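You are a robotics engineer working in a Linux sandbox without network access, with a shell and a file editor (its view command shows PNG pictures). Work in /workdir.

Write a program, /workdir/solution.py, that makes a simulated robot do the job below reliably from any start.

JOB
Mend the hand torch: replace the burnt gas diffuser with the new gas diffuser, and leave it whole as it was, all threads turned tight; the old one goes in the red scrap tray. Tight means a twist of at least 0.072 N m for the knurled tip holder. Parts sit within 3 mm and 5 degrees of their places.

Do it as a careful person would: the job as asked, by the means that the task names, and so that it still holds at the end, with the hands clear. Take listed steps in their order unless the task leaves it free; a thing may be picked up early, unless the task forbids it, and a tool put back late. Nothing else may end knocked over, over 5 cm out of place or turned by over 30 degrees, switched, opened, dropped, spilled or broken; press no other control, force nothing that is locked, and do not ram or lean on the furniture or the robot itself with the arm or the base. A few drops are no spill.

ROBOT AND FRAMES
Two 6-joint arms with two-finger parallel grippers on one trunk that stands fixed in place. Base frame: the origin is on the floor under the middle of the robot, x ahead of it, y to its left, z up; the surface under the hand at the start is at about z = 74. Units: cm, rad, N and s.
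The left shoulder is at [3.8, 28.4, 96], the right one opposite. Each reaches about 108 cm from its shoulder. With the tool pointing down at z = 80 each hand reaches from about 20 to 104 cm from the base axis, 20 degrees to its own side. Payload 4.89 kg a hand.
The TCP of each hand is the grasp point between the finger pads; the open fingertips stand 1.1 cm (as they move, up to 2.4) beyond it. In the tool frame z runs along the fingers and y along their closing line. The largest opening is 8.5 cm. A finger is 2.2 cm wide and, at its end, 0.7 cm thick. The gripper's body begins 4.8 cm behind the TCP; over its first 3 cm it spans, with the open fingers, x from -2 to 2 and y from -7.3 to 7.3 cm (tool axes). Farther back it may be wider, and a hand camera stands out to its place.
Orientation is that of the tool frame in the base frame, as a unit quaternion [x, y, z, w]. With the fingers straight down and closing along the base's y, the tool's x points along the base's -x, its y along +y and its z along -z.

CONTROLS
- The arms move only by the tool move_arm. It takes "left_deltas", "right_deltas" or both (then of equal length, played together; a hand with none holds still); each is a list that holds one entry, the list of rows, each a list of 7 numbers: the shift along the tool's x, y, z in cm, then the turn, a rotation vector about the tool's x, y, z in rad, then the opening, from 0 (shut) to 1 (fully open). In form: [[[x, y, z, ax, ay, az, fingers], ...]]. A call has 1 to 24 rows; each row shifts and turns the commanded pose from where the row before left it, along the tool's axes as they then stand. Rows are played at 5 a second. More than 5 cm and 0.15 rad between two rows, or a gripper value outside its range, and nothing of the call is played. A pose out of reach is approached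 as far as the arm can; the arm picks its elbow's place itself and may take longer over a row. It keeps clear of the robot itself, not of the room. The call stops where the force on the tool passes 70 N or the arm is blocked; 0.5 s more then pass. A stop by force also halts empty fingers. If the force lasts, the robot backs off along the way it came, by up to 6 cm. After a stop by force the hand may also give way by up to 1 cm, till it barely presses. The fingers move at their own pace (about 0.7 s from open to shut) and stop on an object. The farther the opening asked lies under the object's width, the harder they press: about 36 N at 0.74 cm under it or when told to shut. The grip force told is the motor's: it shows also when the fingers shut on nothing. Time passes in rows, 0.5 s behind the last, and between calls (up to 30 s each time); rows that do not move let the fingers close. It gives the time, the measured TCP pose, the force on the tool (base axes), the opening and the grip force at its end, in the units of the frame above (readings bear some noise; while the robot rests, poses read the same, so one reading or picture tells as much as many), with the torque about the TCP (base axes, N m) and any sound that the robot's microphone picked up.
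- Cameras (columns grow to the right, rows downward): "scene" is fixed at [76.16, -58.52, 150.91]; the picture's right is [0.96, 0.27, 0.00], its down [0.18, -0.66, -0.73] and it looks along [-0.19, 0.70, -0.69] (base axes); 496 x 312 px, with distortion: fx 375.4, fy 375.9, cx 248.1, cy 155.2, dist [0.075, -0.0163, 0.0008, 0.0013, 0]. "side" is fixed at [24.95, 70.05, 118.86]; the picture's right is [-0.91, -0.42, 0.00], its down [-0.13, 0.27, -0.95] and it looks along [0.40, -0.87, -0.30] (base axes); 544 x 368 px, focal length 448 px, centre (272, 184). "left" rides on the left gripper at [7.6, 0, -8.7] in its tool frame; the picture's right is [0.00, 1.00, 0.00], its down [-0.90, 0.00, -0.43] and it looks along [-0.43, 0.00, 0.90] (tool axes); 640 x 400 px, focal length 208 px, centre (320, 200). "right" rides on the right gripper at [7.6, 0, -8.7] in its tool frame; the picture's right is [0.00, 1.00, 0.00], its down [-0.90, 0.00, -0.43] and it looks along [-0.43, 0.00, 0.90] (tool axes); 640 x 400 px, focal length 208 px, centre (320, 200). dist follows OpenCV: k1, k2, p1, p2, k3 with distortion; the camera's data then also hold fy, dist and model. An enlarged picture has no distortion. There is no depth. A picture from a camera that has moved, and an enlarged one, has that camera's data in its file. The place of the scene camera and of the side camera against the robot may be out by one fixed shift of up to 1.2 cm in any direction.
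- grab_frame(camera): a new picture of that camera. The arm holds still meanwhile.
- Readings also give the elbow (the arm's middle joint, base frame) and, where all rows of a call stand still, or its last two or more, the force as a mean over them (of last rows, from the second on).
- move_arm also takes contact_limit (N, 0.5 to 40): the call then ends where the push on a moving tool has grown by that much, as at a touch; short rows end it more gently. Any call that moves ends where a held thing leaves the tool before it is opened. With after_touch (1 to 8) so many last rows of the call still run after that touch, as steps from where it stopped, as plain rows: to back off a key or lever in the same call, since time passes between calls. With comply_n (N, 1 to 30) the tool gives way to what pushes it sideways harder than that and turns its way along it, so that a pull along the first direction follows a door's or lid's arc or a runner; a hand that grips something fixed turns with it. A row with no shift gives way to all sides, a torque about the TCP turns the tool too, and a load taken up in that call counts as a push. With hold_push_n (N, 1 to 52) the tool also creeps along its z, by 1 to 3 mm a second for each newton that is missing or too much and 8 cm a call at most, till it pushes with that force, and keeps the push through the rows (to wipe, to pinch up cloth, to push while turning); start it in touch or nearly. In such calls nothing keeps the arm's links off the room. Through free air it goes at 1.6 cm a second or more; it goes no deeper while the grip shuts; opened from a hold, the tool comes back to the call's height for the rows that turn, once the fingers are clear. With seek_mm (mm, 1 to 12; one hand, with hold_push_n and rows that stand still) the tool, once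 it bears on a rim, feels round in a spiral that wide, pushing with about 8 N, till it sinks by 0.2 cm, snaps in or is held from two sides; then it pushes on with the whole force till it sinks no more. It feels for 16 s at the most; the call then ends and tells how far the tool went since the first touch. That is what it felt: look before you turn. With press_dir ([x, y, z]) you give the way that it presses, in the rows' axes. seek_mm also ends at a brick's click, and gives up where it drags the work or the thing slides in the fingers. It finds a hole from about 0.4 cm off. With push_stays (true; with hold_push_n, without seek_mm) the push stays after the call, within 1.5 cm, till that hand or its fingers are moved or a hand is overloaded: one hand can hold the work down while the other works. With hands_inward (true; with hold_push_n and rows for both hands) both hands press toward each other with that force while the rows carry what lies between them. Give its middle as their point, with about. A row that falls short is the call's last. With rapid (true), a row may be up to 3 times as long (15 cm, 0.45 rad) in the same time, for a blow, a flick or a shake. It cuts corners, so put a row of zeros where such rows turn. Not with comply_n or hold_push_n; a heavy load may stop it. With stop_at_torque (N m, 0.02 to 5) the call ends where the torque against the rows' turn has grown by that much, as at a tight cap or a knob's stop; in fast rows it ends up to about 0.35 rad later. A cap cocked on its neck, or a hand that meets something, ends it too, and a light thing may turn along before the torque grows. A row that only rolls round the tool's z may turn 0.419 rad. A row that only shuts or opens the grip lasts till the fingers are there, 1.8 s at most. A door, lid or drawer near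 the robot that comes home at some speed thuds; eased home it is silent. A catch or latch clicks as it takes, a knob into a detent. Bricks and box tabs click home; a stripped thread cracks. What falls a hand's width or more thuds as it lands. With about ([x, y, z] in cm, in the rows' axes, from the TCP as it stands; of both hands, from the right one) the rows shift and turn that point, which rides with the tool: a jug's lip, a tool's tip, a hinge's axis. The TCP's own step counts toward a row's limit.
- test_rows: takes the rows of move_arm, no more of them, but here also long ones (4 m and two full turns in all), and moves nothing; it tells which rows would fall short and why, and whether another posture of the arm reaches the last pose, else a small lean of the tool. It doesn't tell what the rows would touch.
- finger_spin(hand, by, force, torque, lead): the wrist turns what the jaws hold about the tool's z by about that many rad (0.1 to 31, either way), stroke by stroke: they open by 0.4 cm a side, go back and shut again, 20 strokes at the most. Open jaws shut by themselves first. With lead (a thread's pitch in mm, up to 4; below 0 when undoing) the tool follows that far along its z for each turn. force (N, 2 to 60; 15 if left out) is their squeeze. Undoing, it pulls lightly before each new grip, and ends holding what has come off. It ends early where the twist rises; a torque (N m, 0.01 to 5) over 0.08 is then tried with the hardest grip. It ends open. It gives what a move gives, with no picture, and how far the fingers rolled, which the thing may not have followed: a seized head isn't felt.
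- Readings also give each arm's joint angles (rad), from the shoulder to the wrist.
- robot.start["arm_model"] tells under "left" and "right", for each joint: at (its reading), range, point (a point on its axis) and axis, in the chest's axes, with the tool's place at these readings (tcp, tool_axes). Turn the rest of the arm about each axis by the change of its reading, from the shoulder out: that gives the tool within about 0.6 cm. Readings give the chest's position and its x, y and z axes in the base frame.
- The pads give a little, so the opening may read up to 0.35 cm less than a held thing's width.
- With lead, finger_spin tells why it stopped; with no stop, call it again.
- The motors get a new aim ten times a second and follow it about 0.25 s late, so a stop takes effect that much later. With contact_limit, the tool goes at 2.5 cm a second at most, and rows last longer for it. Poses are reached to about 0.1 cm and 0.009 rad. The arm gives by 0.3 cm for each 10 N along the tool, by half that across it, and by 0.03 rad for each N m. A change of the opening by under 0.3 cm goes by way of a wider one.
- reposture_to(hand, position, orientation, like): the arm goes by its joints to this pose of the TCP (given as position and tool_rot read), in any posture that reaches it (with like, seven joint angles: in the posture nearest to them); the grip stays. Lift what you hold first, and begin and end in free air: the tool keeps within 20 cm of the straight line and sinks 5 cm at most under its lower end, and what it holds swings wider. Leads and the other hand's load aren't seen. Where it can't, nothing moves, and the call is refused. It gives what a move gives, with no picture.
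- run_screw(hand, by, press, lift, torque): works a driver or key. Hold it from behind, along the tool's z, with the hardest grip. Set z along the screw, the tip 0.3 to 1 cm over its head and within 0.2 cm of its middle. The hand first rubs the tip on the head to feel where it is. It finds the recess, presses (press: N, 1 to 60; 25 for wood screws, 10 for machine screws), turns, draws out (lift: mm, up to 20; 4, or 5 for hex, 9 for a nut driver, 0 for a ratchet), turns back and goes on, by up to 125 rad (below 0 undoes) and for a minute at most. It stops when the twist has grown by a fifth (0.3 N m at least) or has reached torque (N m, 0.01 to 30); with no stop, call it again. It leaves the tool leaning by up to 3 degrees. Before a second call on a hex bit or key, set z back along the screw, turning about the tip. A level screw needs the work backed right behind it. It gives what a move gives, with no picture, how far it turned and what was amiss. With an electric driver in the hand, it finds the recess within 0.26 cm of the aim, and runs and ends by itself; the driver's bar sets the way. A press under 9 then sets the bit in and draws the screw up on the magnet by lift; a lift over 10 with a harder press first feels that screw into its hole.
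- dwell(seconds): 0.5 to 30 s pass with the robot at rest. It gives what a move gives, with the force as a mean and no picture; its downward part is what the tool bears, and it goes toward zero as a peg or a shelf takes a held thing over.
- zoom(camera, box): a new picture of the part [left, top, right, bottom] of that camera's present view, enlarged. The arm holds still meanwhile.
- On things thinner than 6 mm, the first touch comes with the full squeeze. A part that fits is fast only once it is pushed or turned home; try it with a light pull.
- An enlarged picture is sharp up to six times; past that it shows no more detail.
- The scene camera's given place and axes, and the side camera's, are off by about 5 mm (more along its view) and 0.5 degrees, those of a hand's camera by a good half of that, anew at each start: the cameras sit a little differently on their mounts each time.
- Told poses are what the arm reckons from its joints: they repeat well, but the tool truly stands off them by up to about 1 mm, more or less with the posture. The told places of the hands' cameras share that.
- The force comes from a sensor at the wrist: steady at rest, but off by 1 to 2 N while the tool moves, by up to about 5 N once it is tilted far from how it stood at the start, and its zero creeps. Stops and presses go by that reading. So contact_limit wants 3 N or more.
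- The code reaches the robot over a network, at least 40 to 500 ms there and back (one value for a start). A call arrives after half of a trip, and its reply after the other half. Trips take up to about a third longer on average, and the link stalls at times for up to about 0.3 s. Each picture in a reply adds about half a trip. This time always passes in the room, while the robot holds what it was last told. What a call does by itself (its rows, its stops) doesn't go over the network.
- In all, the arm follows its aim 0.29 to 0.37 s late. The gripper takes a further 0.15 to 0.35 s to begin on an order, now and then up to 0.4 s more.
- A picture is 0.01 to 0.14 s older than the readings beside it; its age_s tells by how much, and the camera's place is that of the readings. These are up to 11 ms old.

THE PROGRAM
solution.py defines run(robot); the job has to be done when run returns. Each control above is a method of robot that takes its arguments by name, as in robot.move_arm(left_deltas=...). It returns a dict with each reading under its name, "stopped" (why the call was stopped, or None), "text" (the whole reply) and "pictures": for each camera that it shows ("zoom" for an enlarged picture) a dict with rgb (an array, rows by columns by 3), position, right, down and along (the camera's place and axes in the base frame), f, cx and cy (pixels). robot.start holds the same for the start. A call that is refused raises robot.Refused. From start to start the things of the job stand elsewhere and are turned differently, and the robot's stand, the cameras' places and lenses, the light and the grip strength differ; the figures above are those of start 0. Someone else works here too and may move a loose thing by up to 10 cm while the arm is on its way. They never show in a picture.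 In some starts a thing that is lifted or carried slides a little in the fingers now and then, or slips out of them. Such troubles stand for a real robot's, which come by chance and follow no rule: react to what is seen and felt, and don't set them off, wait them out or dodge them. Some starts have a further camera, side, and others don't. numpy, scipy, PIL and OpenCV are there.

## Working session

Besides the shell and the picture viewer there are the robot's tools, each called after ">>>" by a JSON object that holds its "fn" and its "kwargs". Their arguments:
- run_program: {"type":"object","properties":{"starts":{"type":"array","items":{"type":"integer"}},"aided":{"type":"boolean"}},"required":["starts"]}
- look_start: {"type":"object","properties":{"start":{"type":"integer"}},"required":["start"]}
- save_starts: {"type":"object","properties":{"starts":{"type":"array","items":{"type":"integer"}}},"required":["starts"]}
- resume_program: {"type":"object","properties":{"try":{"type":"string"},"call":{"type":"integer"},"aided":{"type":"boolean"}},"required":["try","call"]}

Start 0 reads:
time_s: 0.0
left_position: [52.07, 20.88, 111.59]
left_tool_rot: [0.0, 1.0, 0.0, 0.0]
left_ft_force: [0.0, 0.0, 0.0]
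left_moment: [0.0, 0.0, 0.0]
left_opening: 8.53
left_grasp_force: 0.0
left_joint angles: [0.162, -0.005, 0.0, 1.646, 1.641, 1.571, 0.162]
left_elbow: [5.71, 41.29, 138.5]
right_position: [50.87, -23.49, 120.66]
right_tool_rot: [0.001, 1.0, 0.0, 0.0]
right_ft_force: [0.0, 0.0, 0.0]
right_moment: [0.0, 0.0, 0.0]
right_opening: 8.53
right_grasp_force: 0.1
right_joint angles: [0.113, -0.047, 0.0, 1.454, 1.407, 1.571, 0.113]
right_elbow: [3.89, -41.5, 138.49]
chest position: [0.0, 0.01, 96.0]
chest axes: [[1.0, -0.0004, 0.0], [0.0004, 1.0, 0.0], [0.0, 0.0, 1.0]]
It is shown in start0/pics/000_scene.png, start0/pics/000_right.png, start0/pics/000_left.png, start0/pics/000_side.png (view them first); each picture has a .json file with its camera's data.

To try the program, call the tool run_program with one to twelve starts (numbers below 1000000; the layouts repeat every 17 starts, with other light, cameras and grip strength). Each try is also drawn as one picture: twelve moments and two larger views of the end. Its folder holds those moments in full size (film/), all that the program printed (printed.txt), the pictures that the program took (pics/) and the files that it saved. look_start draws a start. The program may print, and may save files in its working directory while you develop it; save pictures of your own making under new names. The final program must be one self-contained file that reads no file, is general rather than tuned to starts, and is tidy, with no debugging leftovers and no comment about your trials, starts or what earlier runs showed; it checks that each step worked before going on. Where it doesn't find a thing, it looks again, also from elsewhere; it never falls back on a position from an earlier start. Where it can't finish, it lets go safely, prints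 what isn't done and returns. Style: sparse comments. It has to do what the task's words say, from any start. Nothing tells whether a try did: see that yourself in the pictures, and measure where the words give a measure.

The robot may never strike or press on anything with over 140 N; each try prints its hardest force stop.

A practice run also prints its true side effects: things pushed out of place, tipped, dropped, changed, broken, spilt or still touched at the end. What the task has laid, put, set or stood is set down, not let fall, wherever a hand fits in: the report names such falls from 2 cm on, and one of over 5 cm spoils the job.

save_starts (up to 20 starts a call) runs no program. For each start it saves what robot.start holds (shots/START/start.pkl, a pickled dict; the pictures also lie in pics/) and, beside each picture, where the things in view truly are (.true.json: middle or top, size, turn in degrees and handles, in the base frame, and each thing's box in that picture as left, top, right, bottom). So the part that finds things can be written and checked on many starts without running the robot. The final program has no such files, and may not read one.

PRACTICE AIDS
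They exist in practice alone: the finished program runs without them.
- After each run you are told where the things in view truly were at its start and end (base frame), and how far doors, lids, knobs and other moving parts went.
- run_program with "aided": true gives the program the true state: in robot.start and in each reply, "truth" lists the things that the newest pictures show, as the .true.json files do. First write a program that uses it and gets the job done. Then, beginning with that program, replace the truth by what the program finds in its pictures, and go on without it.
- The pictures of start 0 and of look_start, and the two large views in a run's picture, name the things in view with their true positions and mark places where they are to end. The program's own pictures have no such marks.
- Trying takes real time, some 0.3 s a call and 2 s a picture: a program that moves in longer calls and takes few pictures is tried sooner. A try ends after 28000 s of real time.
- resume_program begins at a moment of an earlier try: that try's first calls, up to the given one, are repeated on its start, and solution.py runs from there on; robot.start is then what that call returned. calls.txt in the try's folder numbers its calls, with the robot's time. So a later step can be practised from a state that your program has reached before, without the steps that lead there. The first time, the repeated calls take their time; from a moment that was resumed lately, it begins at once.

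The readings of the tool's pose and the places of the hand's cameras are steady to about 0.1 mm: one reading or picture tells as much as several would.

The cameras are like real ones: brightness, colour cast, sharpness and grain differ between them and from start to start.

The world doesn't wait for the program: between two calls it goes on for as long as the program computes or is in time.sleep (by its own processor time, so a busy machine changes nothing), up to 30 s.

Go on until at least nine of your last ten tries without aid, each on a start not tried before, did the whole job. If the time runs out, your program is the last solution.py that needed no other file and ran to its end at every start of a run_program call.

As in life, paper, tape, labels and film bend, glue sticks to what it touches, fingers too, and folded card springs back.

```bash
cd /workdir; ls -laR . | head -50; for f in start0/pics/*.json; do echo $f; cat $f; echo; done; nproc; free -g; python3 -V
```

```text
.:
total 16
drwxr-xr-x  4 agent agent 4096 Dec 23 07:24 .
drwxr-xr-x 22 root  root  4096 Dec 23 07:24 ..
drwxr-xr-x  2 agent agent 4096 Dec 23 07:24 pics
drwxr-xr-x  3 agent agent 4096 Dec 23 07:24 start0

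./pics:
total 8
drwxr-xr-x 2 agent agent 4096 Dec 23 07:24 .
drwxr-xr-x 4 agent agent 4096 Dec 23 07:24 ..

./start0:
total 12
drwxr-xr-x 3 agent agent 4096 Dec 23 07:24 .
drwxr-xr-x 4 agent agent 4096 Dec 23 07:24 ..
drwxr-xr-x 2 agent agent 4096 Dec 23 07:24 pics

./start0/pics:
total 1172
drwxr-xr-x 2 agent agent   4096 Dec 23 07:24 .
drwxr-xr-x 3 agent agent   4096 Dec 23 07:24 ..
-rw-r--r-- 1 agent agent    192 Jan  1  1970 000_left.json
-rw-r--r-- 1 agent agent 274314 Jan  1  1970 000_left.png
-rw-r--r-- 1 agent agent    196 Jan  1  1970 000_right.json
-rw-r--r-- 1 agent agent 353545 Jan  1  1970 000_right.png
-rw-r--r-- 1 agent agent    273 Jan  1  1970 000_scene.json
-rw-r--r-- 1 agent agent 240192 Jan  1  1970 000_scene.png
-rw-r--r-- 1 agent agent    196 Jan  1  1970 000_side.json
-rw-r--r-- 1 agent agent 302134 Jan  1  1970 000_side.png
start0/pics/000_left.json
{"position": [44.37, 20.76, 120.22], "right": [-0.001, 1.0, 0.0003], "down": [0.9026, 0.0007, 0.4306], "along": [0.4306, 0.0006, -0.9026], "f": 208.4, "cx": 320.0, "cy": 200.0, "age_s": 0.024}
start0/pics/000_right.json
{"position": [43.18, -23.49, 129.34], "right": [0.0009, 1.0, -0.0002], "down": [0.9024, -0.0008, 0.4308], "along": [0.4308, -0.0006, -0.9024], "f": 208.4, "cx": 320.0, "cy": 200.0, "age_s": 0.035}
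start0/pics/000_scene.json
{"position": [76.16, -58.52, 150.91], "right": [0.9641, 0.2655, 0.0], "down": [0.1825, -0.6626, -0.7264], "along": [-0.1929, 0.7004, -0.6872], "f": 375.4, "cx": 248.1, "cy": 155.2, "fy": 375.9, "dist": [0.075, -0.0163, 0.0008, 0.0013, 0], "model": "radial", "age_s": 0.025}
start0/pics/000_side.json
{"position": [24.95, 70.05, 118.86], "right": [-0.907, -0.4212, 0.0], "down": [-0.1259, 0.2711, -0.9543], "along": [0.4019, -0.8655, -0.2989], "f": 448.4, "cx": 272.0, "cy": 184.0, "age_s": 0.045}
2
               total        used        free      shared  buff/cache   available
Mem:               3           0           3           0           0           3
Swap:              0           0           0
Python 3.13.15
```

View /workdir/start0/pics/000_scene.png

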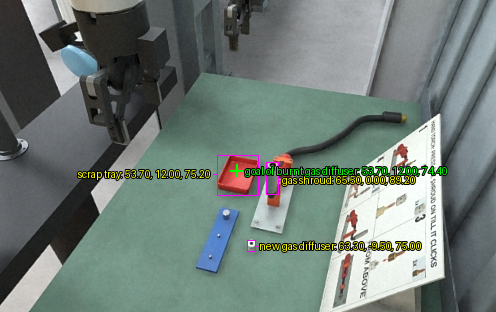

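View /workdir/start0/pics/000_right.png

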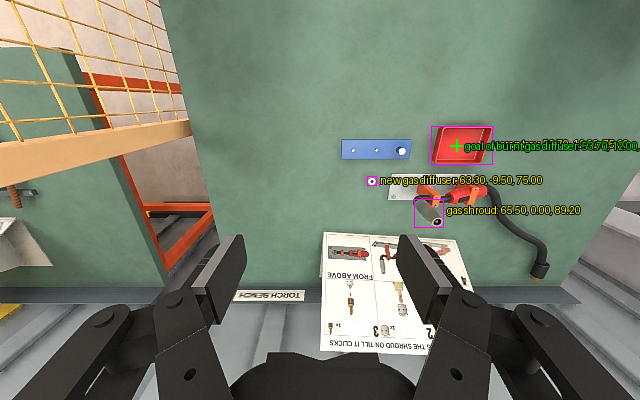

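View /workdir/start0/pics/000_left.png

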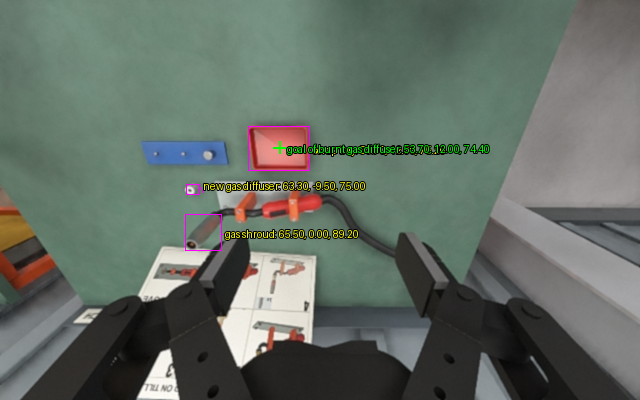

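View /workdir/start0/pics/000_side.png

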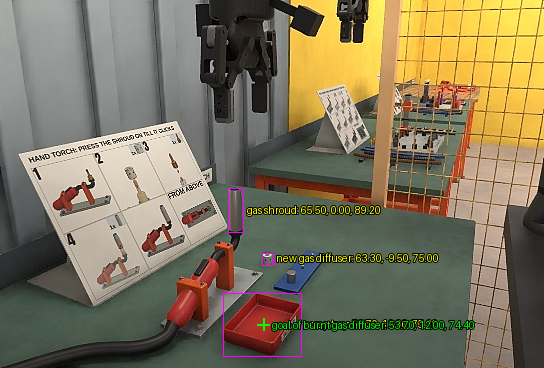

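>>> {"fn": "save_starts", "kwargs": {"starts": [0,1,2,3,4,5,6,7,8,9,10,11,12,13,14,15,16]}}

```text
shots/0: start.pkl, pics/000_scene.true.json, pics/000_right.true.json, pics/000_left.true.json, pics/000_side.true.json
shots/1: start.pkl, pics/000_scene.true.json, pics/000_right.true.json, pics/000_left.true.json, pics/000_side.true.json
shots/2: start.pkl, pics/000_scene.true.json, pics/000_right.true.json, pics/000_left.true.json, pics/000_side.true.json
shots/3: start.pkl, pics/000_scene.true.json, pics/000_right.true.json, pics/000_left.true.json, pics/000_side.true.json
shots/4: start.pkl, pics/000_scene.true.json, pics/000_right.true.json, pics/000_left.true.json, pics/000_side.true.json
shots/5: start.pkl, pics/000_scene.true.json, pics/000_right.true.json, pics/000_left.true.json, pics/000_side.true.json
shots/6: start.pkl, pics/000_scene.true.json, pics/000_right.true.json, pics/000_left.true.json, pics/000_side.true.json
shots/7: start.pkl, pics/000_scene.true.json, pics/000_right.true.json, pics/000_left.true.json, pics/000_side.true.json
shots/8: start.pkl, pics/000_scene.true.json, pics/000_right.true.json, pics/000_left.true.json, pics/000_side.true.json
shots/9: start.pkl, pics/000_scene.true.json, pics/000_right.true.json, pics/000_left.true.json, pics/000_side.true.json
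shots/10: start.pkl, pics/000_scene.true.json, pics/000_right.true.json, pics/000_left.true.json, pics/000_side.true.json
shots/11: start.pkl, pics/000_scene.true.json, pics/000_right.true.json, pics/000_left.true.json, pics/000_side.true.json
shots/12: start.pkl, pics/000_scene.true.json, pics/000_right.true.json, pics/000_left.true.json, pics/000_side.true.json
shots/13: start.pkl, pics/000_scene.true.json, pics/000_right.true.json, pics/000_left.true.json, pics/000_side.true.json
shots/14: start.pkl, pics/000_scene.true.json, pics/000_right.true.json, pics/000_left.true.json, pics/000_side.true.json
shots/15: start.pkl, pics/000_scene.true.json, pics/000_right.true.json, pics/000_left.true.json, pics/000_side.true.json
shots/16: start.pkl, pics/000_scene.true.json, pics/000_right.true.json, pics/000_left.true.json, pics/000_side.true.json
```

```bash
cd /workdir; cat > solution.py <<'EOF'
import numpy as np
def run(robot):
    s = robot.start
    for k, v in s.items():
        if k != 'pictures':
            print(k, ':', v)
    robot.zoom(camera='side', box=[10,110,240,310])
    robot.zoom(camera='side', box=[20,150,130,240])
    robot.zoom(camera='side', box=[90,130,200,220])
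    robot.zoom(camera='side', box=[50,210,160,300])
    robot.zoom(camera='side', box=[130,170,240,270])
    robot.zoom(camera='side', box=[190,180,330,300])
    robot.zoom(camera='scene', box=[190,140,310,280])
    robot.zoom(camera='right', box=[315,225,475,355])
    robot.zoom(camera='right', box=[330,120,500,235])
EOF
```

```text
(no output)
```

>>> {"fn": "run_program", "kwargs": {"starts": [0], "aided": true}}

```text
start 0: the program ran to its end; ended at 2 s after 9 calls; force stops 0; side effects: none; picture: runs/002_start0/film.png
truly, at the start (base frame, cm): new gas diffuser middle [63.3, -9.5, 75.0], turned -172.0 degrees; gas shroud middle [65.5, 0.0, 89.2], turned -90.0 degrees; red scrap tray top [53.7, 12.0, 74.4], turned -90.0 degrees; scrap tray middle [53.7, 12.0, 75.2], turned -90.0 degrees
truly, at the end (base frame, cm): new gas diffuser middle [63.3, -9.5, 75.0], turned -172.0 degrees; knurled tip holder middle [65.5, 0.0, 90.9], turned -90.0 degrees; gas shroud middle [65.5, 0.0, 89.2], turned -90.0 degrees; red scrap tray top [53.7, 12.0, 74.4], turned -90.0 degrees; scrap tray middle [53.7, 12.0, 75.2], turned -90.0 degrees
.0
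left_joint angles : [0.162, -0.005, 0.0, 1.646, 1.641, 1.571, 0.162]
left_elbow : [5.71, 41.29, 138.5]
right_position : [50.87, -23.49, 120.66]
right_tool_rot : [0.001, 1.0, 0.0, 0.0]
right_ft_force : [0.0, 0.0, 0.0]
right_moment : [0.0, 0.0, 0.0]
right_opening : 8.53
right_grasp_force : 0.1
right_joint angles : [0.113, -0.047, 0.0, 1.454, 1.407, 1.571, 0.113]
right_elbow : [3.89, -41.5, 138.49]
chest position : [0.0, 0.01, 96.0]
chest axes : [[1.0, -0.0004, 0.0], [0.0004, 1.0, 0.0], [0.0, 0.0, 1.0]]
truth : [{'name': 'new gas diffuser', 'centre': [63.3, -9.5, 75.0], 'size': [2.0, 2.0, 2.0], 'yaw': -172.0, 'tilt': 0, 'foot_top_z': [74.0, 76.0]}, {'name': 'gas shroud', 'centre': [65.5, 0.0, 89.2], 'size': [2.8, 2.8, 8.0], 'yaw': -90.0, 'tilt': 0, 'foot_top_z': [85.2, 93.2]}, {'name': 'red scrap tray', 'top': [53.7, 12.0, 74.4], 'size': [11.4, 8.4], 'yaw': -90.0}, {'name': 'scrap tray', 'centre': [53.7, 12.0, 75.2], 'size': [12.0, 9.0, 2.5], 'yaw': -90.0, 'tilt': 0, 'foot_top_z': [74.0, 76.5]}]
arm_model : {'left': {'at': [0.16232, -0.00611, 0.0, 1.64619, 1.64026, 1.57132, 0.16266], 'range': [[-2.96706, 2.96706], [-1.65806, 1.95477], [0.0, 0.0], [0.03491, 2.86234], [-1.15192, 4.76475], [-2.96706, 2.96706], [-3.05433, 3.05433]], 'point': [[6.0, 42.0, 0.0], [3.77, 28.38, 0.0], [3.77, 28.38, 0.0], [5.63, 41.35, 42.5], [44.23, 35.03, 39.78], [42.17, 22.5, 39.78], [52.04, 20.89, 29.79]], 'axis': [[0.0, 0.0, -1.0], [0.1616, 0.9869, 0.0], [0.0, 0.0, 0.0], [0.1616, 0.9869, 0.0], [-0.1616, -0.9869, 0.0], [0.9869, -0.1616, 0.0001], [-0.0002, -0.0005, 1.0]], 'slides': [False, False, False, False, False, False, False], 'tcp': [52.05, 20.89, 15.58], 'tool_axes': [[-1.0, -0.0004, -0.0002], [-0.0004, 1.0, 0.0005], [0.0002, 0.0005, -1.0]]}, 'right': {'at': [0.11257, -0.0473, 0.0, 1.45386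, 1.40674, 1.57097, 0.11397], 'range': [[-2.96706, 2.96706], [-1.65806, 1.95477], [0.0, 0.0], [0.03491, 2.86234], [-1.15192, 4.76475], [-2.96706, 2.96706], [-3.05433, 3.05433]], 'point': [[6.0, -42.0, 0.0], [4.45, -28.29, 0.0], [4.45, -28.29, 0.0], [3.93, -41.53, 42.45], [42.35, -37.18, 48.86], [40.93, -24.56, 48.86], [50.87, -23.44, 38.86]], 'axis': [[0.0, 0.0, 1.0], [-0.1124, 0.9937, 0.0], [0.0, 0.0, 0.0], [-0.1124, 0.9937, 0.0], [0.1124, -0.9937, 0.0], [-0.9937, -0.1124, -0.0001], [0.0001, -0.0002, -1.0]], 'slides': [False, False, False, False, False, False, False], 'tcp': [50.87, -23.45, 24.66], 'tool_axes': [[-1.0, 0.0013, -0.0001], [0.0013, 1.0, -0.0002], [0.0001, -0.0002, -1.0]]}}
```

```bash
cd /workdir; ls runs runs/*; ls runs/002_start0/pics; cat runs/002_start0/calls.txt; head -c 1500 runs/002_start0/printed.txt
```

```text
runs:
002_start0

runs/002_start0:
calls.txt
film
film.png
pics
printed.txt
solution.py
000_left.json
000_left.png
000_right.json
000_right.png
000_scene.json
000_scene.png
000_side.json
000_side.png
001_zoom.json
001_zoom.png
002_zoom.json
002_zoom.png
003_zoom.json
003_zoom.png
004_zoom.json
004_zoom.png
005_zoom.json
005_zoom.png
006_zoom.json
006_zoom.png
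007_zoom.json
007_zoom.png
008_zoom.json
008_zoom.png
009_zoom.json
009_zoom.png
1 0.1 s zoom
2 0.4 s zoom
3 0.6 s zoom
4 0.8 s zoom
5 1.1 s zoom
6 1.3 s zoom
7 1.6 s zoom
8 1.8 s zoom
9 2.0 s zoom
stopped : None
text : time_s: 0.0
left_position: [52.07, 20.88, 111.59]
left_tool_rot: [0.0, 1.0, 0.0, 0.0]
left_ft_force: [0.0, 0.0, 0.0]
left_moment: [0.0, 0.0, 0.0]
left_opening: 8.53
left_grasp_force: 0.0
left_joint angles: [0.162, -0.005, 0.0, 1.646, 1.641, 1.571, 0.162]
left_elbow: [5.71, 41.29, 138.5]
right_position: [50.87, -23.49, 120.66]
right_tool_rot: [0.001, 1.0, 0.0, 0.0]
right_ft_force: [0.0, 0.0, 0.0]
right_moment: [0.0, 0.0, 0.0]
right_opening: 8.53
right_grasp_force: 0.1
right_joint angles: [0.113, -0.047, 0.0, 1.454, 1.407, 1.571, 0.113]
right_elbow: [3.89, -41.5, 138.49]
chest position: [0.0, 0.01, 96.0]
chest axes: [[1.0, -0.0004, 0.0], [0.0004, 1.0, 0.0], [0.0, 0.0, 1.0]]
time_s : 0.0
left_position : [52.07, 20.88, 111.59]
left_tool_rot : [0.0, 1.0, 0.0, 0.0]
left_ft_force : [0.0, 0.0, 0.0]
left_moment : [0.0, 0.0, 0.0]
left_opening : 8.53
left_grasp_force : 0.0
left_joint angles : [0.162, -0.005, 0.0, 1.646, 1.641, 1.571, 0.162]
left_elbow : [5.71, 41.29, 138.5]
right_position : [50.87, -23.49, 120.66]
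right_tool_rot : [0.001, 1.0, 0.0, 0.0]
right_ft_force : [0.0, 0.0, 0.0]
right_moment : [0.0, 0.0, 0.0]
right_opening : 8.53
right_grasp_force : 0.1
right_joint angles : [0.113, -0.047, 0.0, 1.454, 1.407, 1.571, 0.113]
right_elbow : [3.89, -41.5, 138.49]
chest position : [0.0, 0.01, 96.0]
chest axes : [[1.0, -0.0004, 0.0], [0.0004, 1.0, 0.0], [0.0, 0.0, 1.0]]
truth : [{'name': 'new gas diffuser', 'centre': [63.3, -9.5, 75.0], 'size': [2.0, 2.0, 2.0], 'yaw
```

View /workdir/runs/002_start0/pics/001_zoom.png

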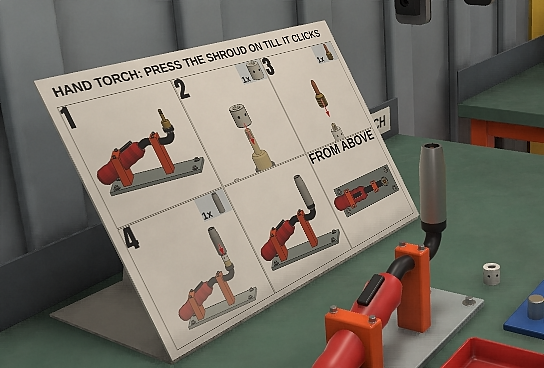

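View /workdir/runs/002_start0/pics/003_zoom.png

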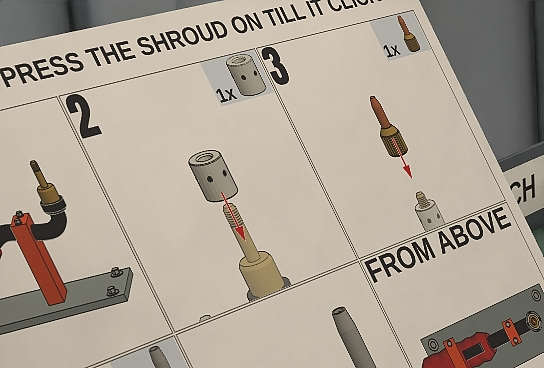

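View /workdir/runs/002_start0/pics/006_zoom.png

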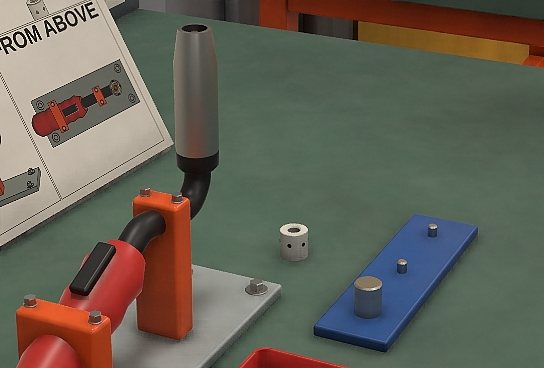

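View /workdir/runs/002_start0/pics/008_zoom.png

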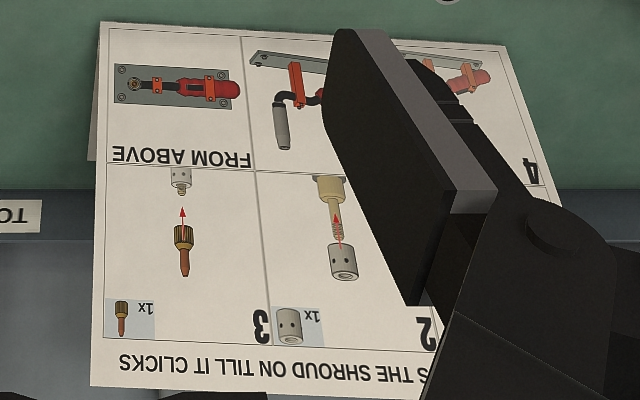

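View /workdir/runs/002_start0/pics/009_zoom.png

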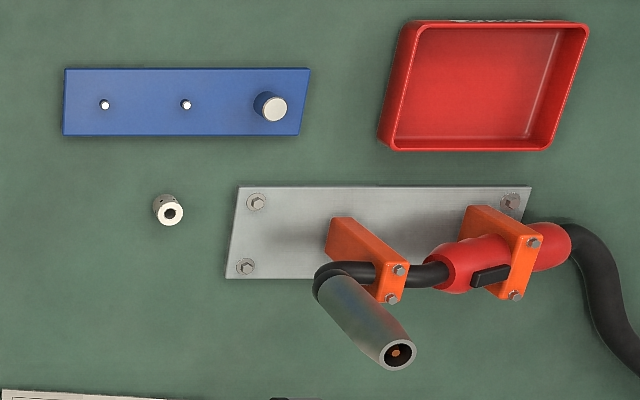

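```bash
cd /workdir; cat > /tmp/a.py <<'EOF'
import pickle, json, numpy as np, cv2, glob
for s in range(17):
    d = pickle.load(open(f'shots/{s}/start.pkl','rb'))
    tr = {}
    for f in glob.glob(f'shots/{s}/pics/*.true.json'):
        j = json.load(open(f))
        if s==0 and 'scene' in f: print(j)
        for t in (j if isinstance(j,list) else j.get('things', [])):
            tr[t['name']] = t
    print(s, list(d['pictures']), d['left_position'], d['right_position'], d['left_tool_rot'], d['right_tool_rot'], d['chest position'])
    for k,t in tr.items():
        print('    ',k, t.get('centre', t.get('top')), t.get('size'), t.get('yaw'))
    print('    ', {k:(v['position'], v['rgb'].shape, round(v['f'])) for k,v in d['pictures'].items()})
for cam in ['scene','left','right']:
    ims=[]
    for s in range(17):
        d = pickle.load(open(f'shots/{s}/start.pkl','rb'))
        im = cv2.resize(np.ascontiguousarray(d['pictures'][cam]['rgb'][:,:,::-1]),(480,300))
        cv2.putText(im,str(s),(5,25),0,0.9,(0,255,255),2)
        ims.append(im)
    ims += [np.zeros_like(ims[0])]*3
    cv2.imwrite(f'/tmp/m_{cam}.png', np.vstack([np.hstack(ims[i*4:i*4+4]) for i in range(5)]))
EOF
python3 /tmp/a.py
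```

```text
{'time_s': 0.0, 'things': [{'name': 'new gas diffuser', 'centre': [63.3, -9.5, 75.0], 'size': [2.0, 2.0, 2.0], 'yaw': -172.0, 'tilt': 0, 'foot_top_z': [74.0, 76.0], 'box': [247, 240, 255, 251]}, {'name': 'gas shroud', 'centre': [65.5, 0.0, 89.2], 'size': [2.8, 2.8, 8.0], 'yaw': -90.0, 'tilt': 0, 'foot_top_z': [85.2, 93.2], 'box': [266, 162, 278, 194]}, {'name': 'red scrap tray', 'top': [53.7, 12.0, 74.4], 'size': [11.4, 8.4], 'yaw': -90.0}, {'name': 'scrap tray', 'centre': [53.7, 12.0, 75.2], 'size': [12.0, 9.0, 2.5], 'yaw': -90.0, 'tilt': 0, 'foot_top_z': [74.0, 76.5], 'box': [217, 155, 258, 195]}]}
0 ['scene', 'right', 'left', 'side'] [52.07, 20.88, 111.59] [50.87, -23.49, 120.66] [0.0, 1.0, 0.0, 0.0] [0.001, 1.0, 0.0, 0.0] [0.0, 0.01, 96.0]
     new gas diffuser [63.3, -9.5, 75.0] [2.0, 2.0, 2.0] -172.0
     gas shroud [65.5, 0.0, 89.2] [2.8, 2.8, 8.0] -90.0
     red scrap tray [53.7, 12.0, 74.4] [11.4, 8.4] -90.0
     scrap tray [53.7, 12.0, 75.2] [12.0, 9.0, 2.5] -90.0
     {'scene': (array([ 76.16, -58.52, 150.91]), (312, 496, 3), 375), 'right': (array([ 43.18, -23.49, 129.34]), (400, 640, 3), 208), 'left': (array([ 44.37,  20.76, 120.22]), (400, 640, 3), 208), 'side': (array([ 24.95,  70.05, 118.86]), (368, 544, 3), 448)}
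1 ['scene', 'right', 'left', 'side'] [56.26, 25.77, 117.9] [59.94, -24.94, 112.13] [0.0, 1.0, 0.0, 0.001] [0.0, 1.0, 0.0, 0.0] [-0.0, -0.01, 96.01]
     new gas diffuser [65.5, -1.0, 75.0] [2.0, 2.0, 2.0] 8.0
     gas shroud [60.5, -5.0, 89.2] [2.8, 2.8, 8.0] -90.0
     red scrap tray [48.7, 7.0, 74.4] [11.4, 8.4] -90.0
     leaflet [79.8, 0.4, 87.3] [42.0, 19.3, 26.5] -92.0
     {'scene': (array([ 17.15,  40.87, 157.98]), (312, 496, 3), 397), 'right': (array([ 52.28, -24.85, 120.81]), (400, 640, 3), 208), 'left': (array([ 48.49,  25.87, 126.56]), (400, 640, 3), 208), 'side': (array([ 20.1 , 103.17, 136.74]), (368, 544, 3), 506)}
2 ['scene', 'right', 'left', 'side'] [51.77, 21.51, 112.61] [49.79, -25.65, 117.33] [0.0, 1.0, 0.0, 0.0] [0.001, 1.0, 0.0, 0.0] [-0.01, -0.01, 96.0]
     new gas diffuser [65.0, -10.9, 75.0] [2.0, 2.0, 2.0] -100.0
     gas shroud [70.5, -5.0, 89.2] [2.8, 2.8, 8.0] -90.0
     red scrap tray [58.7, 7.0, 74.4] [11.4, 8.4] -90.0
     scrap tray [58.7, 7.0, 75.2] [12.0, 9.0, 2.5] -90.0
     {'scene': (array([ 51.25,  57.9 , 150.88]), (312, 496, 3), 387), 'right': (array([ 42.15, -25.59, 126.  ]), (400, 640, 3), 208), 'left': (array([ 44.07,  21.53, 121.28]), (400, 640, 3), 208), 'side': (array([  6.69, 136.32, 141.69]), (368, 544, 3), 506)}
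3 ['scene', 'right', 'left', 'side'] [55.38, 26.03, 112.55] [53.21, -17.67, 113.54] [0.0, 1.0, 0.0, 0.0] [0.0, 1.0, 0.0, 0.0] [0.01, 0.0, 96.01]
     new gas diffuser [71.7, -10.8, 74.9] [2.0, 2.0, 2.0] -179.0
     gas shroud [70.5, -5.0, 89.2] [2.8, 2.8, 8.0] -90.0
     red scrap tray [58.7, 7.0, 74.4] [11.4, 8.4] -90.0
     scrap tray [58.7, 7.0, 75.2] [12.0, 9.0, 2.5] -90.0
     {'scene': (array([  5.92, -56.5 , 143.  ]), (312, 496, 3), 412), 'right': (array([ 45.56, -17.76, 122.21]), (400, 640, 3), 208), 'left': (array([ 47.68,  25.86, 121.15]), (400, 640, 3), 208), 'side': (array([ 78.55,  76.99, 121.75]), (368, 544, 3), 460)}
4 ['scene', 'right', 'left', 'side'] [51.37, 22.38, 114.85] [51.47, -22.23, 118.55] [0.001, 1.0, 0.0, 0.0] [0.001, 1.0, 0.0, -0.001] [-0.01, 0.0, 95.99]
     new gas diffuser [57.5, -6.1, 75.0] [2.0, 2.0, 2.0] -170.0
     gas shroud [60.5, 0.0, 89.2] [2.8, 2.8, 8.0] -90.0
     red scrap tray [41.5, -12.7, 74.4] [11.4, 8.4] 91.0
     {'scene': (array([  0.58,  19.86, 169.59]), (312, 496, 3), 412), 'right': (array([ 43.86, -22.14, 127.25]), (400, 640, 3), 208), 'left': (array([ 43.67,  22.5 , 123.5 ]), (400, 640, 3), 208), 'side': (array([ 50.29,  82.05, 115.2 ]), (368, 544, 3), 506)}
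5 ['scene', 'right', 'left', 'side'] [52.6, 19.37, 115.94] [51.45, -22.27, 112.86] [0.001, 1.0, 0.0, 0.0] [0.0, 1.0, 0.001, 0.001] [0.01, 0.0, 96.0]
     new gas diffuser [67.6, -15.2, 75.0] [2.0, 2.0, 2.0] -165.0
     gas shroud [65.5, -5.0, 89.2] [2.8, 2.8, 8.0] -90.0
     red scrap tray [53.7, 7.0, 74.4] [11.4, 8.4] -90.0
     scrap tray [53.7, 7.0, 75.2] [12.0, 9.0, 2.5] -90.0
     {'scene': (array([ 22.21,  55.78, 140.17]), (312, 496, 3), 412), 'right': (array([ 43.81, -22.4 , 121.55]), (400, 640, 3), 208), 'left': (array([ 45.07,  19.2 , 124.6 ]), (400, 640, 3), 208), 'side': (array([ 92.2 ,  60.03, 116.56]), (368, 544, 3), 393)}
6 ['scene', 'right', 'left', 'side'] [49.64, 26.03, 120.7] [50.15, -24.97, 111.1] [0.001, 1.0, 0.0, 0.0] [0.0, 1.0, 0.0, 0.0] [-0.01, 0.0, 96.0]
     new gas diffuser [78.8, -1.4, 75.0] [2.0, 2.0, 2.0] 164.0
     gas shroud [70.5, -5.0, 89.2] [2.8, 2.8, 8.0] -90.0
     red scrap tray [58.7, 7.0, 74.4] [11.4, 8.4] -90.0
     {'scene': (array([ 48.61,  71.12, 138.64]), (312, 496, 3), 384), 'right': (array([ 42.42, -25.  , 119.79]), (400, 640, 3), 208), 'left': (array([ 41.93,  25.88, 129.34]), (400, 640, 3), 208), 'side': (array([  73.38, -106.28,  145.07]), (368, 544, 3), 506)}
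7 ['scene', 'right', 'left', 'side'] [61.1, 21.61, 112.29] [53.16, -17.75, 115.42] [0.001, 1.0, 0.0, 0.001] [0.001, 1.0, 0.0, 0.0] [0.0, 0.01, 95.99]
     new gas diffuser [63.9, -13.6, 75.8] [2.0, 2.0, 2.0] 28.0
     gas shroud [75.5, 0.0, 89.2] [2.8, 2.8, 8.0] -90.0
     red scrap tray [63.7, 12.0, 74.4] [11.4, 8.4] -90.0
     scrap tray [63.7, 12.0, 75.2] [12.0, 9.0, 2.5] -90.0
     {'scene': (array([ 29.03,  62.45, 136.52]), (312, 496, 3), 412), 'right': (array([ 45.46, -17.73, 124.13]), (400, 640, 3), 208), 'left': (array([ 53.25,  21.57, 120.95]), (400, 640, 3), 208), 'side': (array([ 14.16, 144.34, 130.41]), (368, 544, 3), 506)}
8 ['scene', 'right', 'left', 'side'] [52.88, 18.84, 111.45] [57.36, -16.71, 114.87] [0.0, 1.0, 0.0, 0.0] [0.001, 1.0, -0.001, -0.001] [0.01, 0.0, 95.99]
     new gas diffuser [80.6, -13.4, 75.0] [2.0, 2.0, 2.0] -159.0
     gas shroud [70.5, 0.0, 89.2] [2.8, 2.8, 8.0] -90.0
     red scrap tray [58.7, 12.0, 74.4] [11.4, 8.4] -90.0
     scrap tray [58.7, 12.0, 75.2] [12.0, 9.0, 2.5] -90.0
     {'scene': (array([ 85.44, -40.34, 162.07]), (312, 496, 3), 351), 'right': (array([ 49.77, -16.61, 123.6 ]), (400, 640, 3), 208), 'left': (array([ 45.24,  19.01, 120.12]), (400, 640, 3), 208), 'side': (array([ 36.57,  73.5 , 128.77]), (368, 544, 3), 447)}
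9 ['scene', 'right', 'left', 'side'] [52.45, 19.83, 114.14] [52.16, -20.45, 116.65] [0.0, 1.0, 0.0, 0.0] [0.0, 1.0, 0.0, 0.0] [-0.0, -0.0, 95.99]
     new gas diffuser [48.1, -23.1, 75.0] [2.0, 2.0, 2.0] 2.0
     gas shroud [60.5, 0.0, 89.2] [2.8, 2.8, 8.0] -90.0
     red scrap tray [48.7, 12.0, 74.4] [11.4, 8.4] -90.0
     scrap tray [48.7, 12.0, 75.2] [12.0, 9.0, 2.5] -90.0
     leaflet [79.1, -16.7, 87.3] [42.0, 19.3, 26.5] -94.0
     {'scene': (array([ 23.69,  61.65, 142.08]), (312, 496, 3), 412), 'right': (array([ 44.47, -20.4 , 125.34]), (400, 640, 3), 208), 'left': (array([ 44.69,  19.87, 122.8 ]), (400, 640, 3), 208), 'side': (array([ 87.46, -75.3 , 113.08]), (368, 544, 3), 383)}
10 ['scene', 'right', 'left', 'side'] [55.72, 25.11, 117.56] [58.04, -18.72, 111.66] [0.0, 1.0, 0.0, 0.0] [0.001, 1.0, 0.0, 0.001] [-0.0, -0.02, 96.01]
     new gas diffuser [45.0, -0.8, 75.0] [2.0, 2.0, 2.0] -167.0
     gas shroud [65.5, -5.0, 89.2] [2.8, 2.8, 8.0] -90.0
     red scrap tray [53.7, 7.0, 74.4] [11.4, 8.4] -90.0
     leaflet [80.7, -13.9, 87.3] [42.0, 19.3, 26.5] -91.0
     {'scene': (array([ 80.07,  35.21, 167.24]), (312, 496, 3), 412), 'right': (array([ 50.45, -18.74, 120.35]), (400, 640, 3), 208), 'left': (array([ 48.22,  25.11, 126.22]), (400, 640, 3), 208), 'side': (array([ 26.35,   6.26, 181.26]), (368, 544, 3), 405)}
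11 ['scene', 'right', 'left', 'side'] [50.82, 23.63, 113.91] [52.35, -20.07, 120.85] [0.0, 1.0, 0.0, 0.0] [0.0, 1.0, 0.0, 0.0] [0.02, -0.01, 95.99]
     new gas diffuser [60.0, -15.9, 75.0] [2.0, 2.0, 2.0] 90.0
     gas shroud [75.5, 0.0, 89.2] [2.8, 2.8, 8.0] -90.0
     red scrap tray [63.7, 12.0, 74.4] [11.4, 8.4] -90.0
     scrap tray [63.7, 12.0, 75.2] [12.0, 9.0, 2.5] -90.0
     {'scene': (array([ 43.07, -57.88, 150.88]), (312, 496, 3), 375), 'right': (array([ 44.62, -20.07, 129.58]), (400, 640, 3), 208), 'left': (array([ 43.11,  23.5 , 122.57]), (400, 640, 3), 208), 'side': (array([ 46.8 ,  77.66, 124.48]), (368, 544, 3), 448)}
12 ['scene', 'right', 'left', 'side'] [54.43, 28.07, 114.95] [45.85, -12.0, 120.07] [0.0, 1.0, 0.0, 0.0] [-0.001, 1.0, -0.001, 0.001] [0.01, 0.0, 95.99]
     new gas diffuser [76.9, -7.2, 75.0] [2.0, 2.0, 2.0] 116.0
     gas shroud [75.5, 0.0, 89.2] [2.8, 2.8, 8.0] -90.0
     red scrap tray [63.7, 12.0, 74.4] [11.4, 8.4] -90.0
     scrap tray [63.7, 12.0, 75.2] [12.0, 9.0, 2.5] -90.0
     {'scene': (array([ -0.58, -75.87, 162.78]), (312, 496, 3), 412), 'right': (array([ 38.26, -12.03, 128.73]), (400, 640, 3), 208), 'left': (array([ 46.95,  28.05, 123.62]), (400, 640, 3), 208), 'side': (array([ 39.81,  79.6 , 124.28]), (368, 544, 3), 471)}
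13 ['scene', 'right', 'left', 'side'] [56.88, 18.53, 111.14] [56.71, -23.58, 113.14] [0.0, 1.0, 0.0, 0.0] [0.0, 1.0, -0.001, 0.0] [0.01, 0.02, 96.0]
     new gas diffuser [54.0, -11.5, 75.8] [2.0, 2.0, 2.0] 93.0
     gas shroud [65.5, -5.0, 89.2] [2.8, 2.8, 8.0] -90.0
     red scrap tray [53.7, 7.0, 74.4] [11.4, 8.4] -90.0
     scrap tray [53.7, 7.0, 75.2] [12.0, 9.0, 2.5] -90.0
     leaflet [85.1, -17.8, 87.3] [42.0, 19.3, 26.5] -97.0
     {'scene': (array([ 90.69,  43.15, 151.11]), (312, 496, 3), 404), 'right': (array([ 49.11, -23.52, 121.81]), (400, 640, 3), 208), 'left': (array([ 49.22,  18.64, 119.8 ]), (400, 640, 3), 208), 'side': (array([ 38.55,  70.4 , 121.96]), (368, 544, 3), 481)}
14 ['scene', 'right', 'left', 'side'] [51.08, 22.85, 118.2] [58.34, -30.17, 118.82] [0.002, 1.0, 0.0, 0.0] [0.0, 1.0, 0.0, 0.0] [-0.01, -0.0, 95.97]
     new gas diffuser [69.7, -6.4, 75.0] [2.0, 2.0, 2.0] 33.0
     gas shroud [60.5, -5.0, 89.2] [2.8, 2.8, 8.0] -90.0
     red scrap tray [48.7, 7.0, 74.4] [11.4, 8.4] -90.0
     {'scene': (array([ 18.04, -38.6 , 165.75]), (312, 496, 3), 412), 'right': (array([ 50.71, -30.27, 127.52]), (400, 640, 3), 208), 'left': (array([ 43.53,  22.7 , 126.89]), (400, 640, 3), 208), 'side': (array([ 31.49, 102.74, 144.34]), (368, 544, 3), 506)}
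15 ['scene', 'right', 'left', 'side'] [47.03, 6.28, 115.48] [56.42, -47.04, 115.17] [0.0, 1.0, 0.0, 0.0] [0.0, 1.0, 0.0, 0.0] [-0.01, -0.0, 95.99]
     new gas diffuser [48.3, -38.0, 75.0] [2.0, 2.0, 2.0] 174.0
     gas shroud [65.5, -10.0, 89.2] [2.8, 2.8, 8.0] -90.0
     red scrap tray [53.7, 2.0, 74.4] [11.4, 8.4] -90.0
     scrap tray [53.7, 2.0, 75.2] [12.0, 9.0, 2.5] -90.0
     {'scene': (array([ 25.93,  45.2 , 145.97]), (312, 496, 3), 412), 'right': (array([ 48.73, -47.06, 123.84]), (400, 640, 3), 208), 'left': (array([ 39.3 ,   6.17, 124.14]), (400, 640, 3), 208), 'side': (array([ 91.37, -89.38, 116.27]), (368, 544, 3), 453)}
16 ['scene', 'right', 'left', 'side'] [52.81, 27.6, 119.32] [50.11, -25.09, 117.19] [0.0, 1.0, 0.0, 0.0] [0.0, 1.0, 0.0, 0.0] [0.01, 0.0, 96.0]
     new gas diffuser [39.4, -14.0, 75.0] [2.0, 2.0, 2.0] -146.0
     gas shroud [60.5, 0.0, 89.2] [2.8, 2.8, 8.0] -90.0
     red scrap tray [48.7, 12.0, 74.4] [11.4, 8.4] -90.0
     {'scene': (array([ 11.14,  68.54, 144.84]), (312, 496, 3), 412), 'right': (array([ 42.39, -25.12, 125.88]), (400, 640, 3), 208), 'left': (array([ 45.08,  27.52, 128.  ]), (400, 640, 3), 208), 'side': (array([ 86.24, -73.  , 132.01]), (368, 544, 3), 370)}
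```

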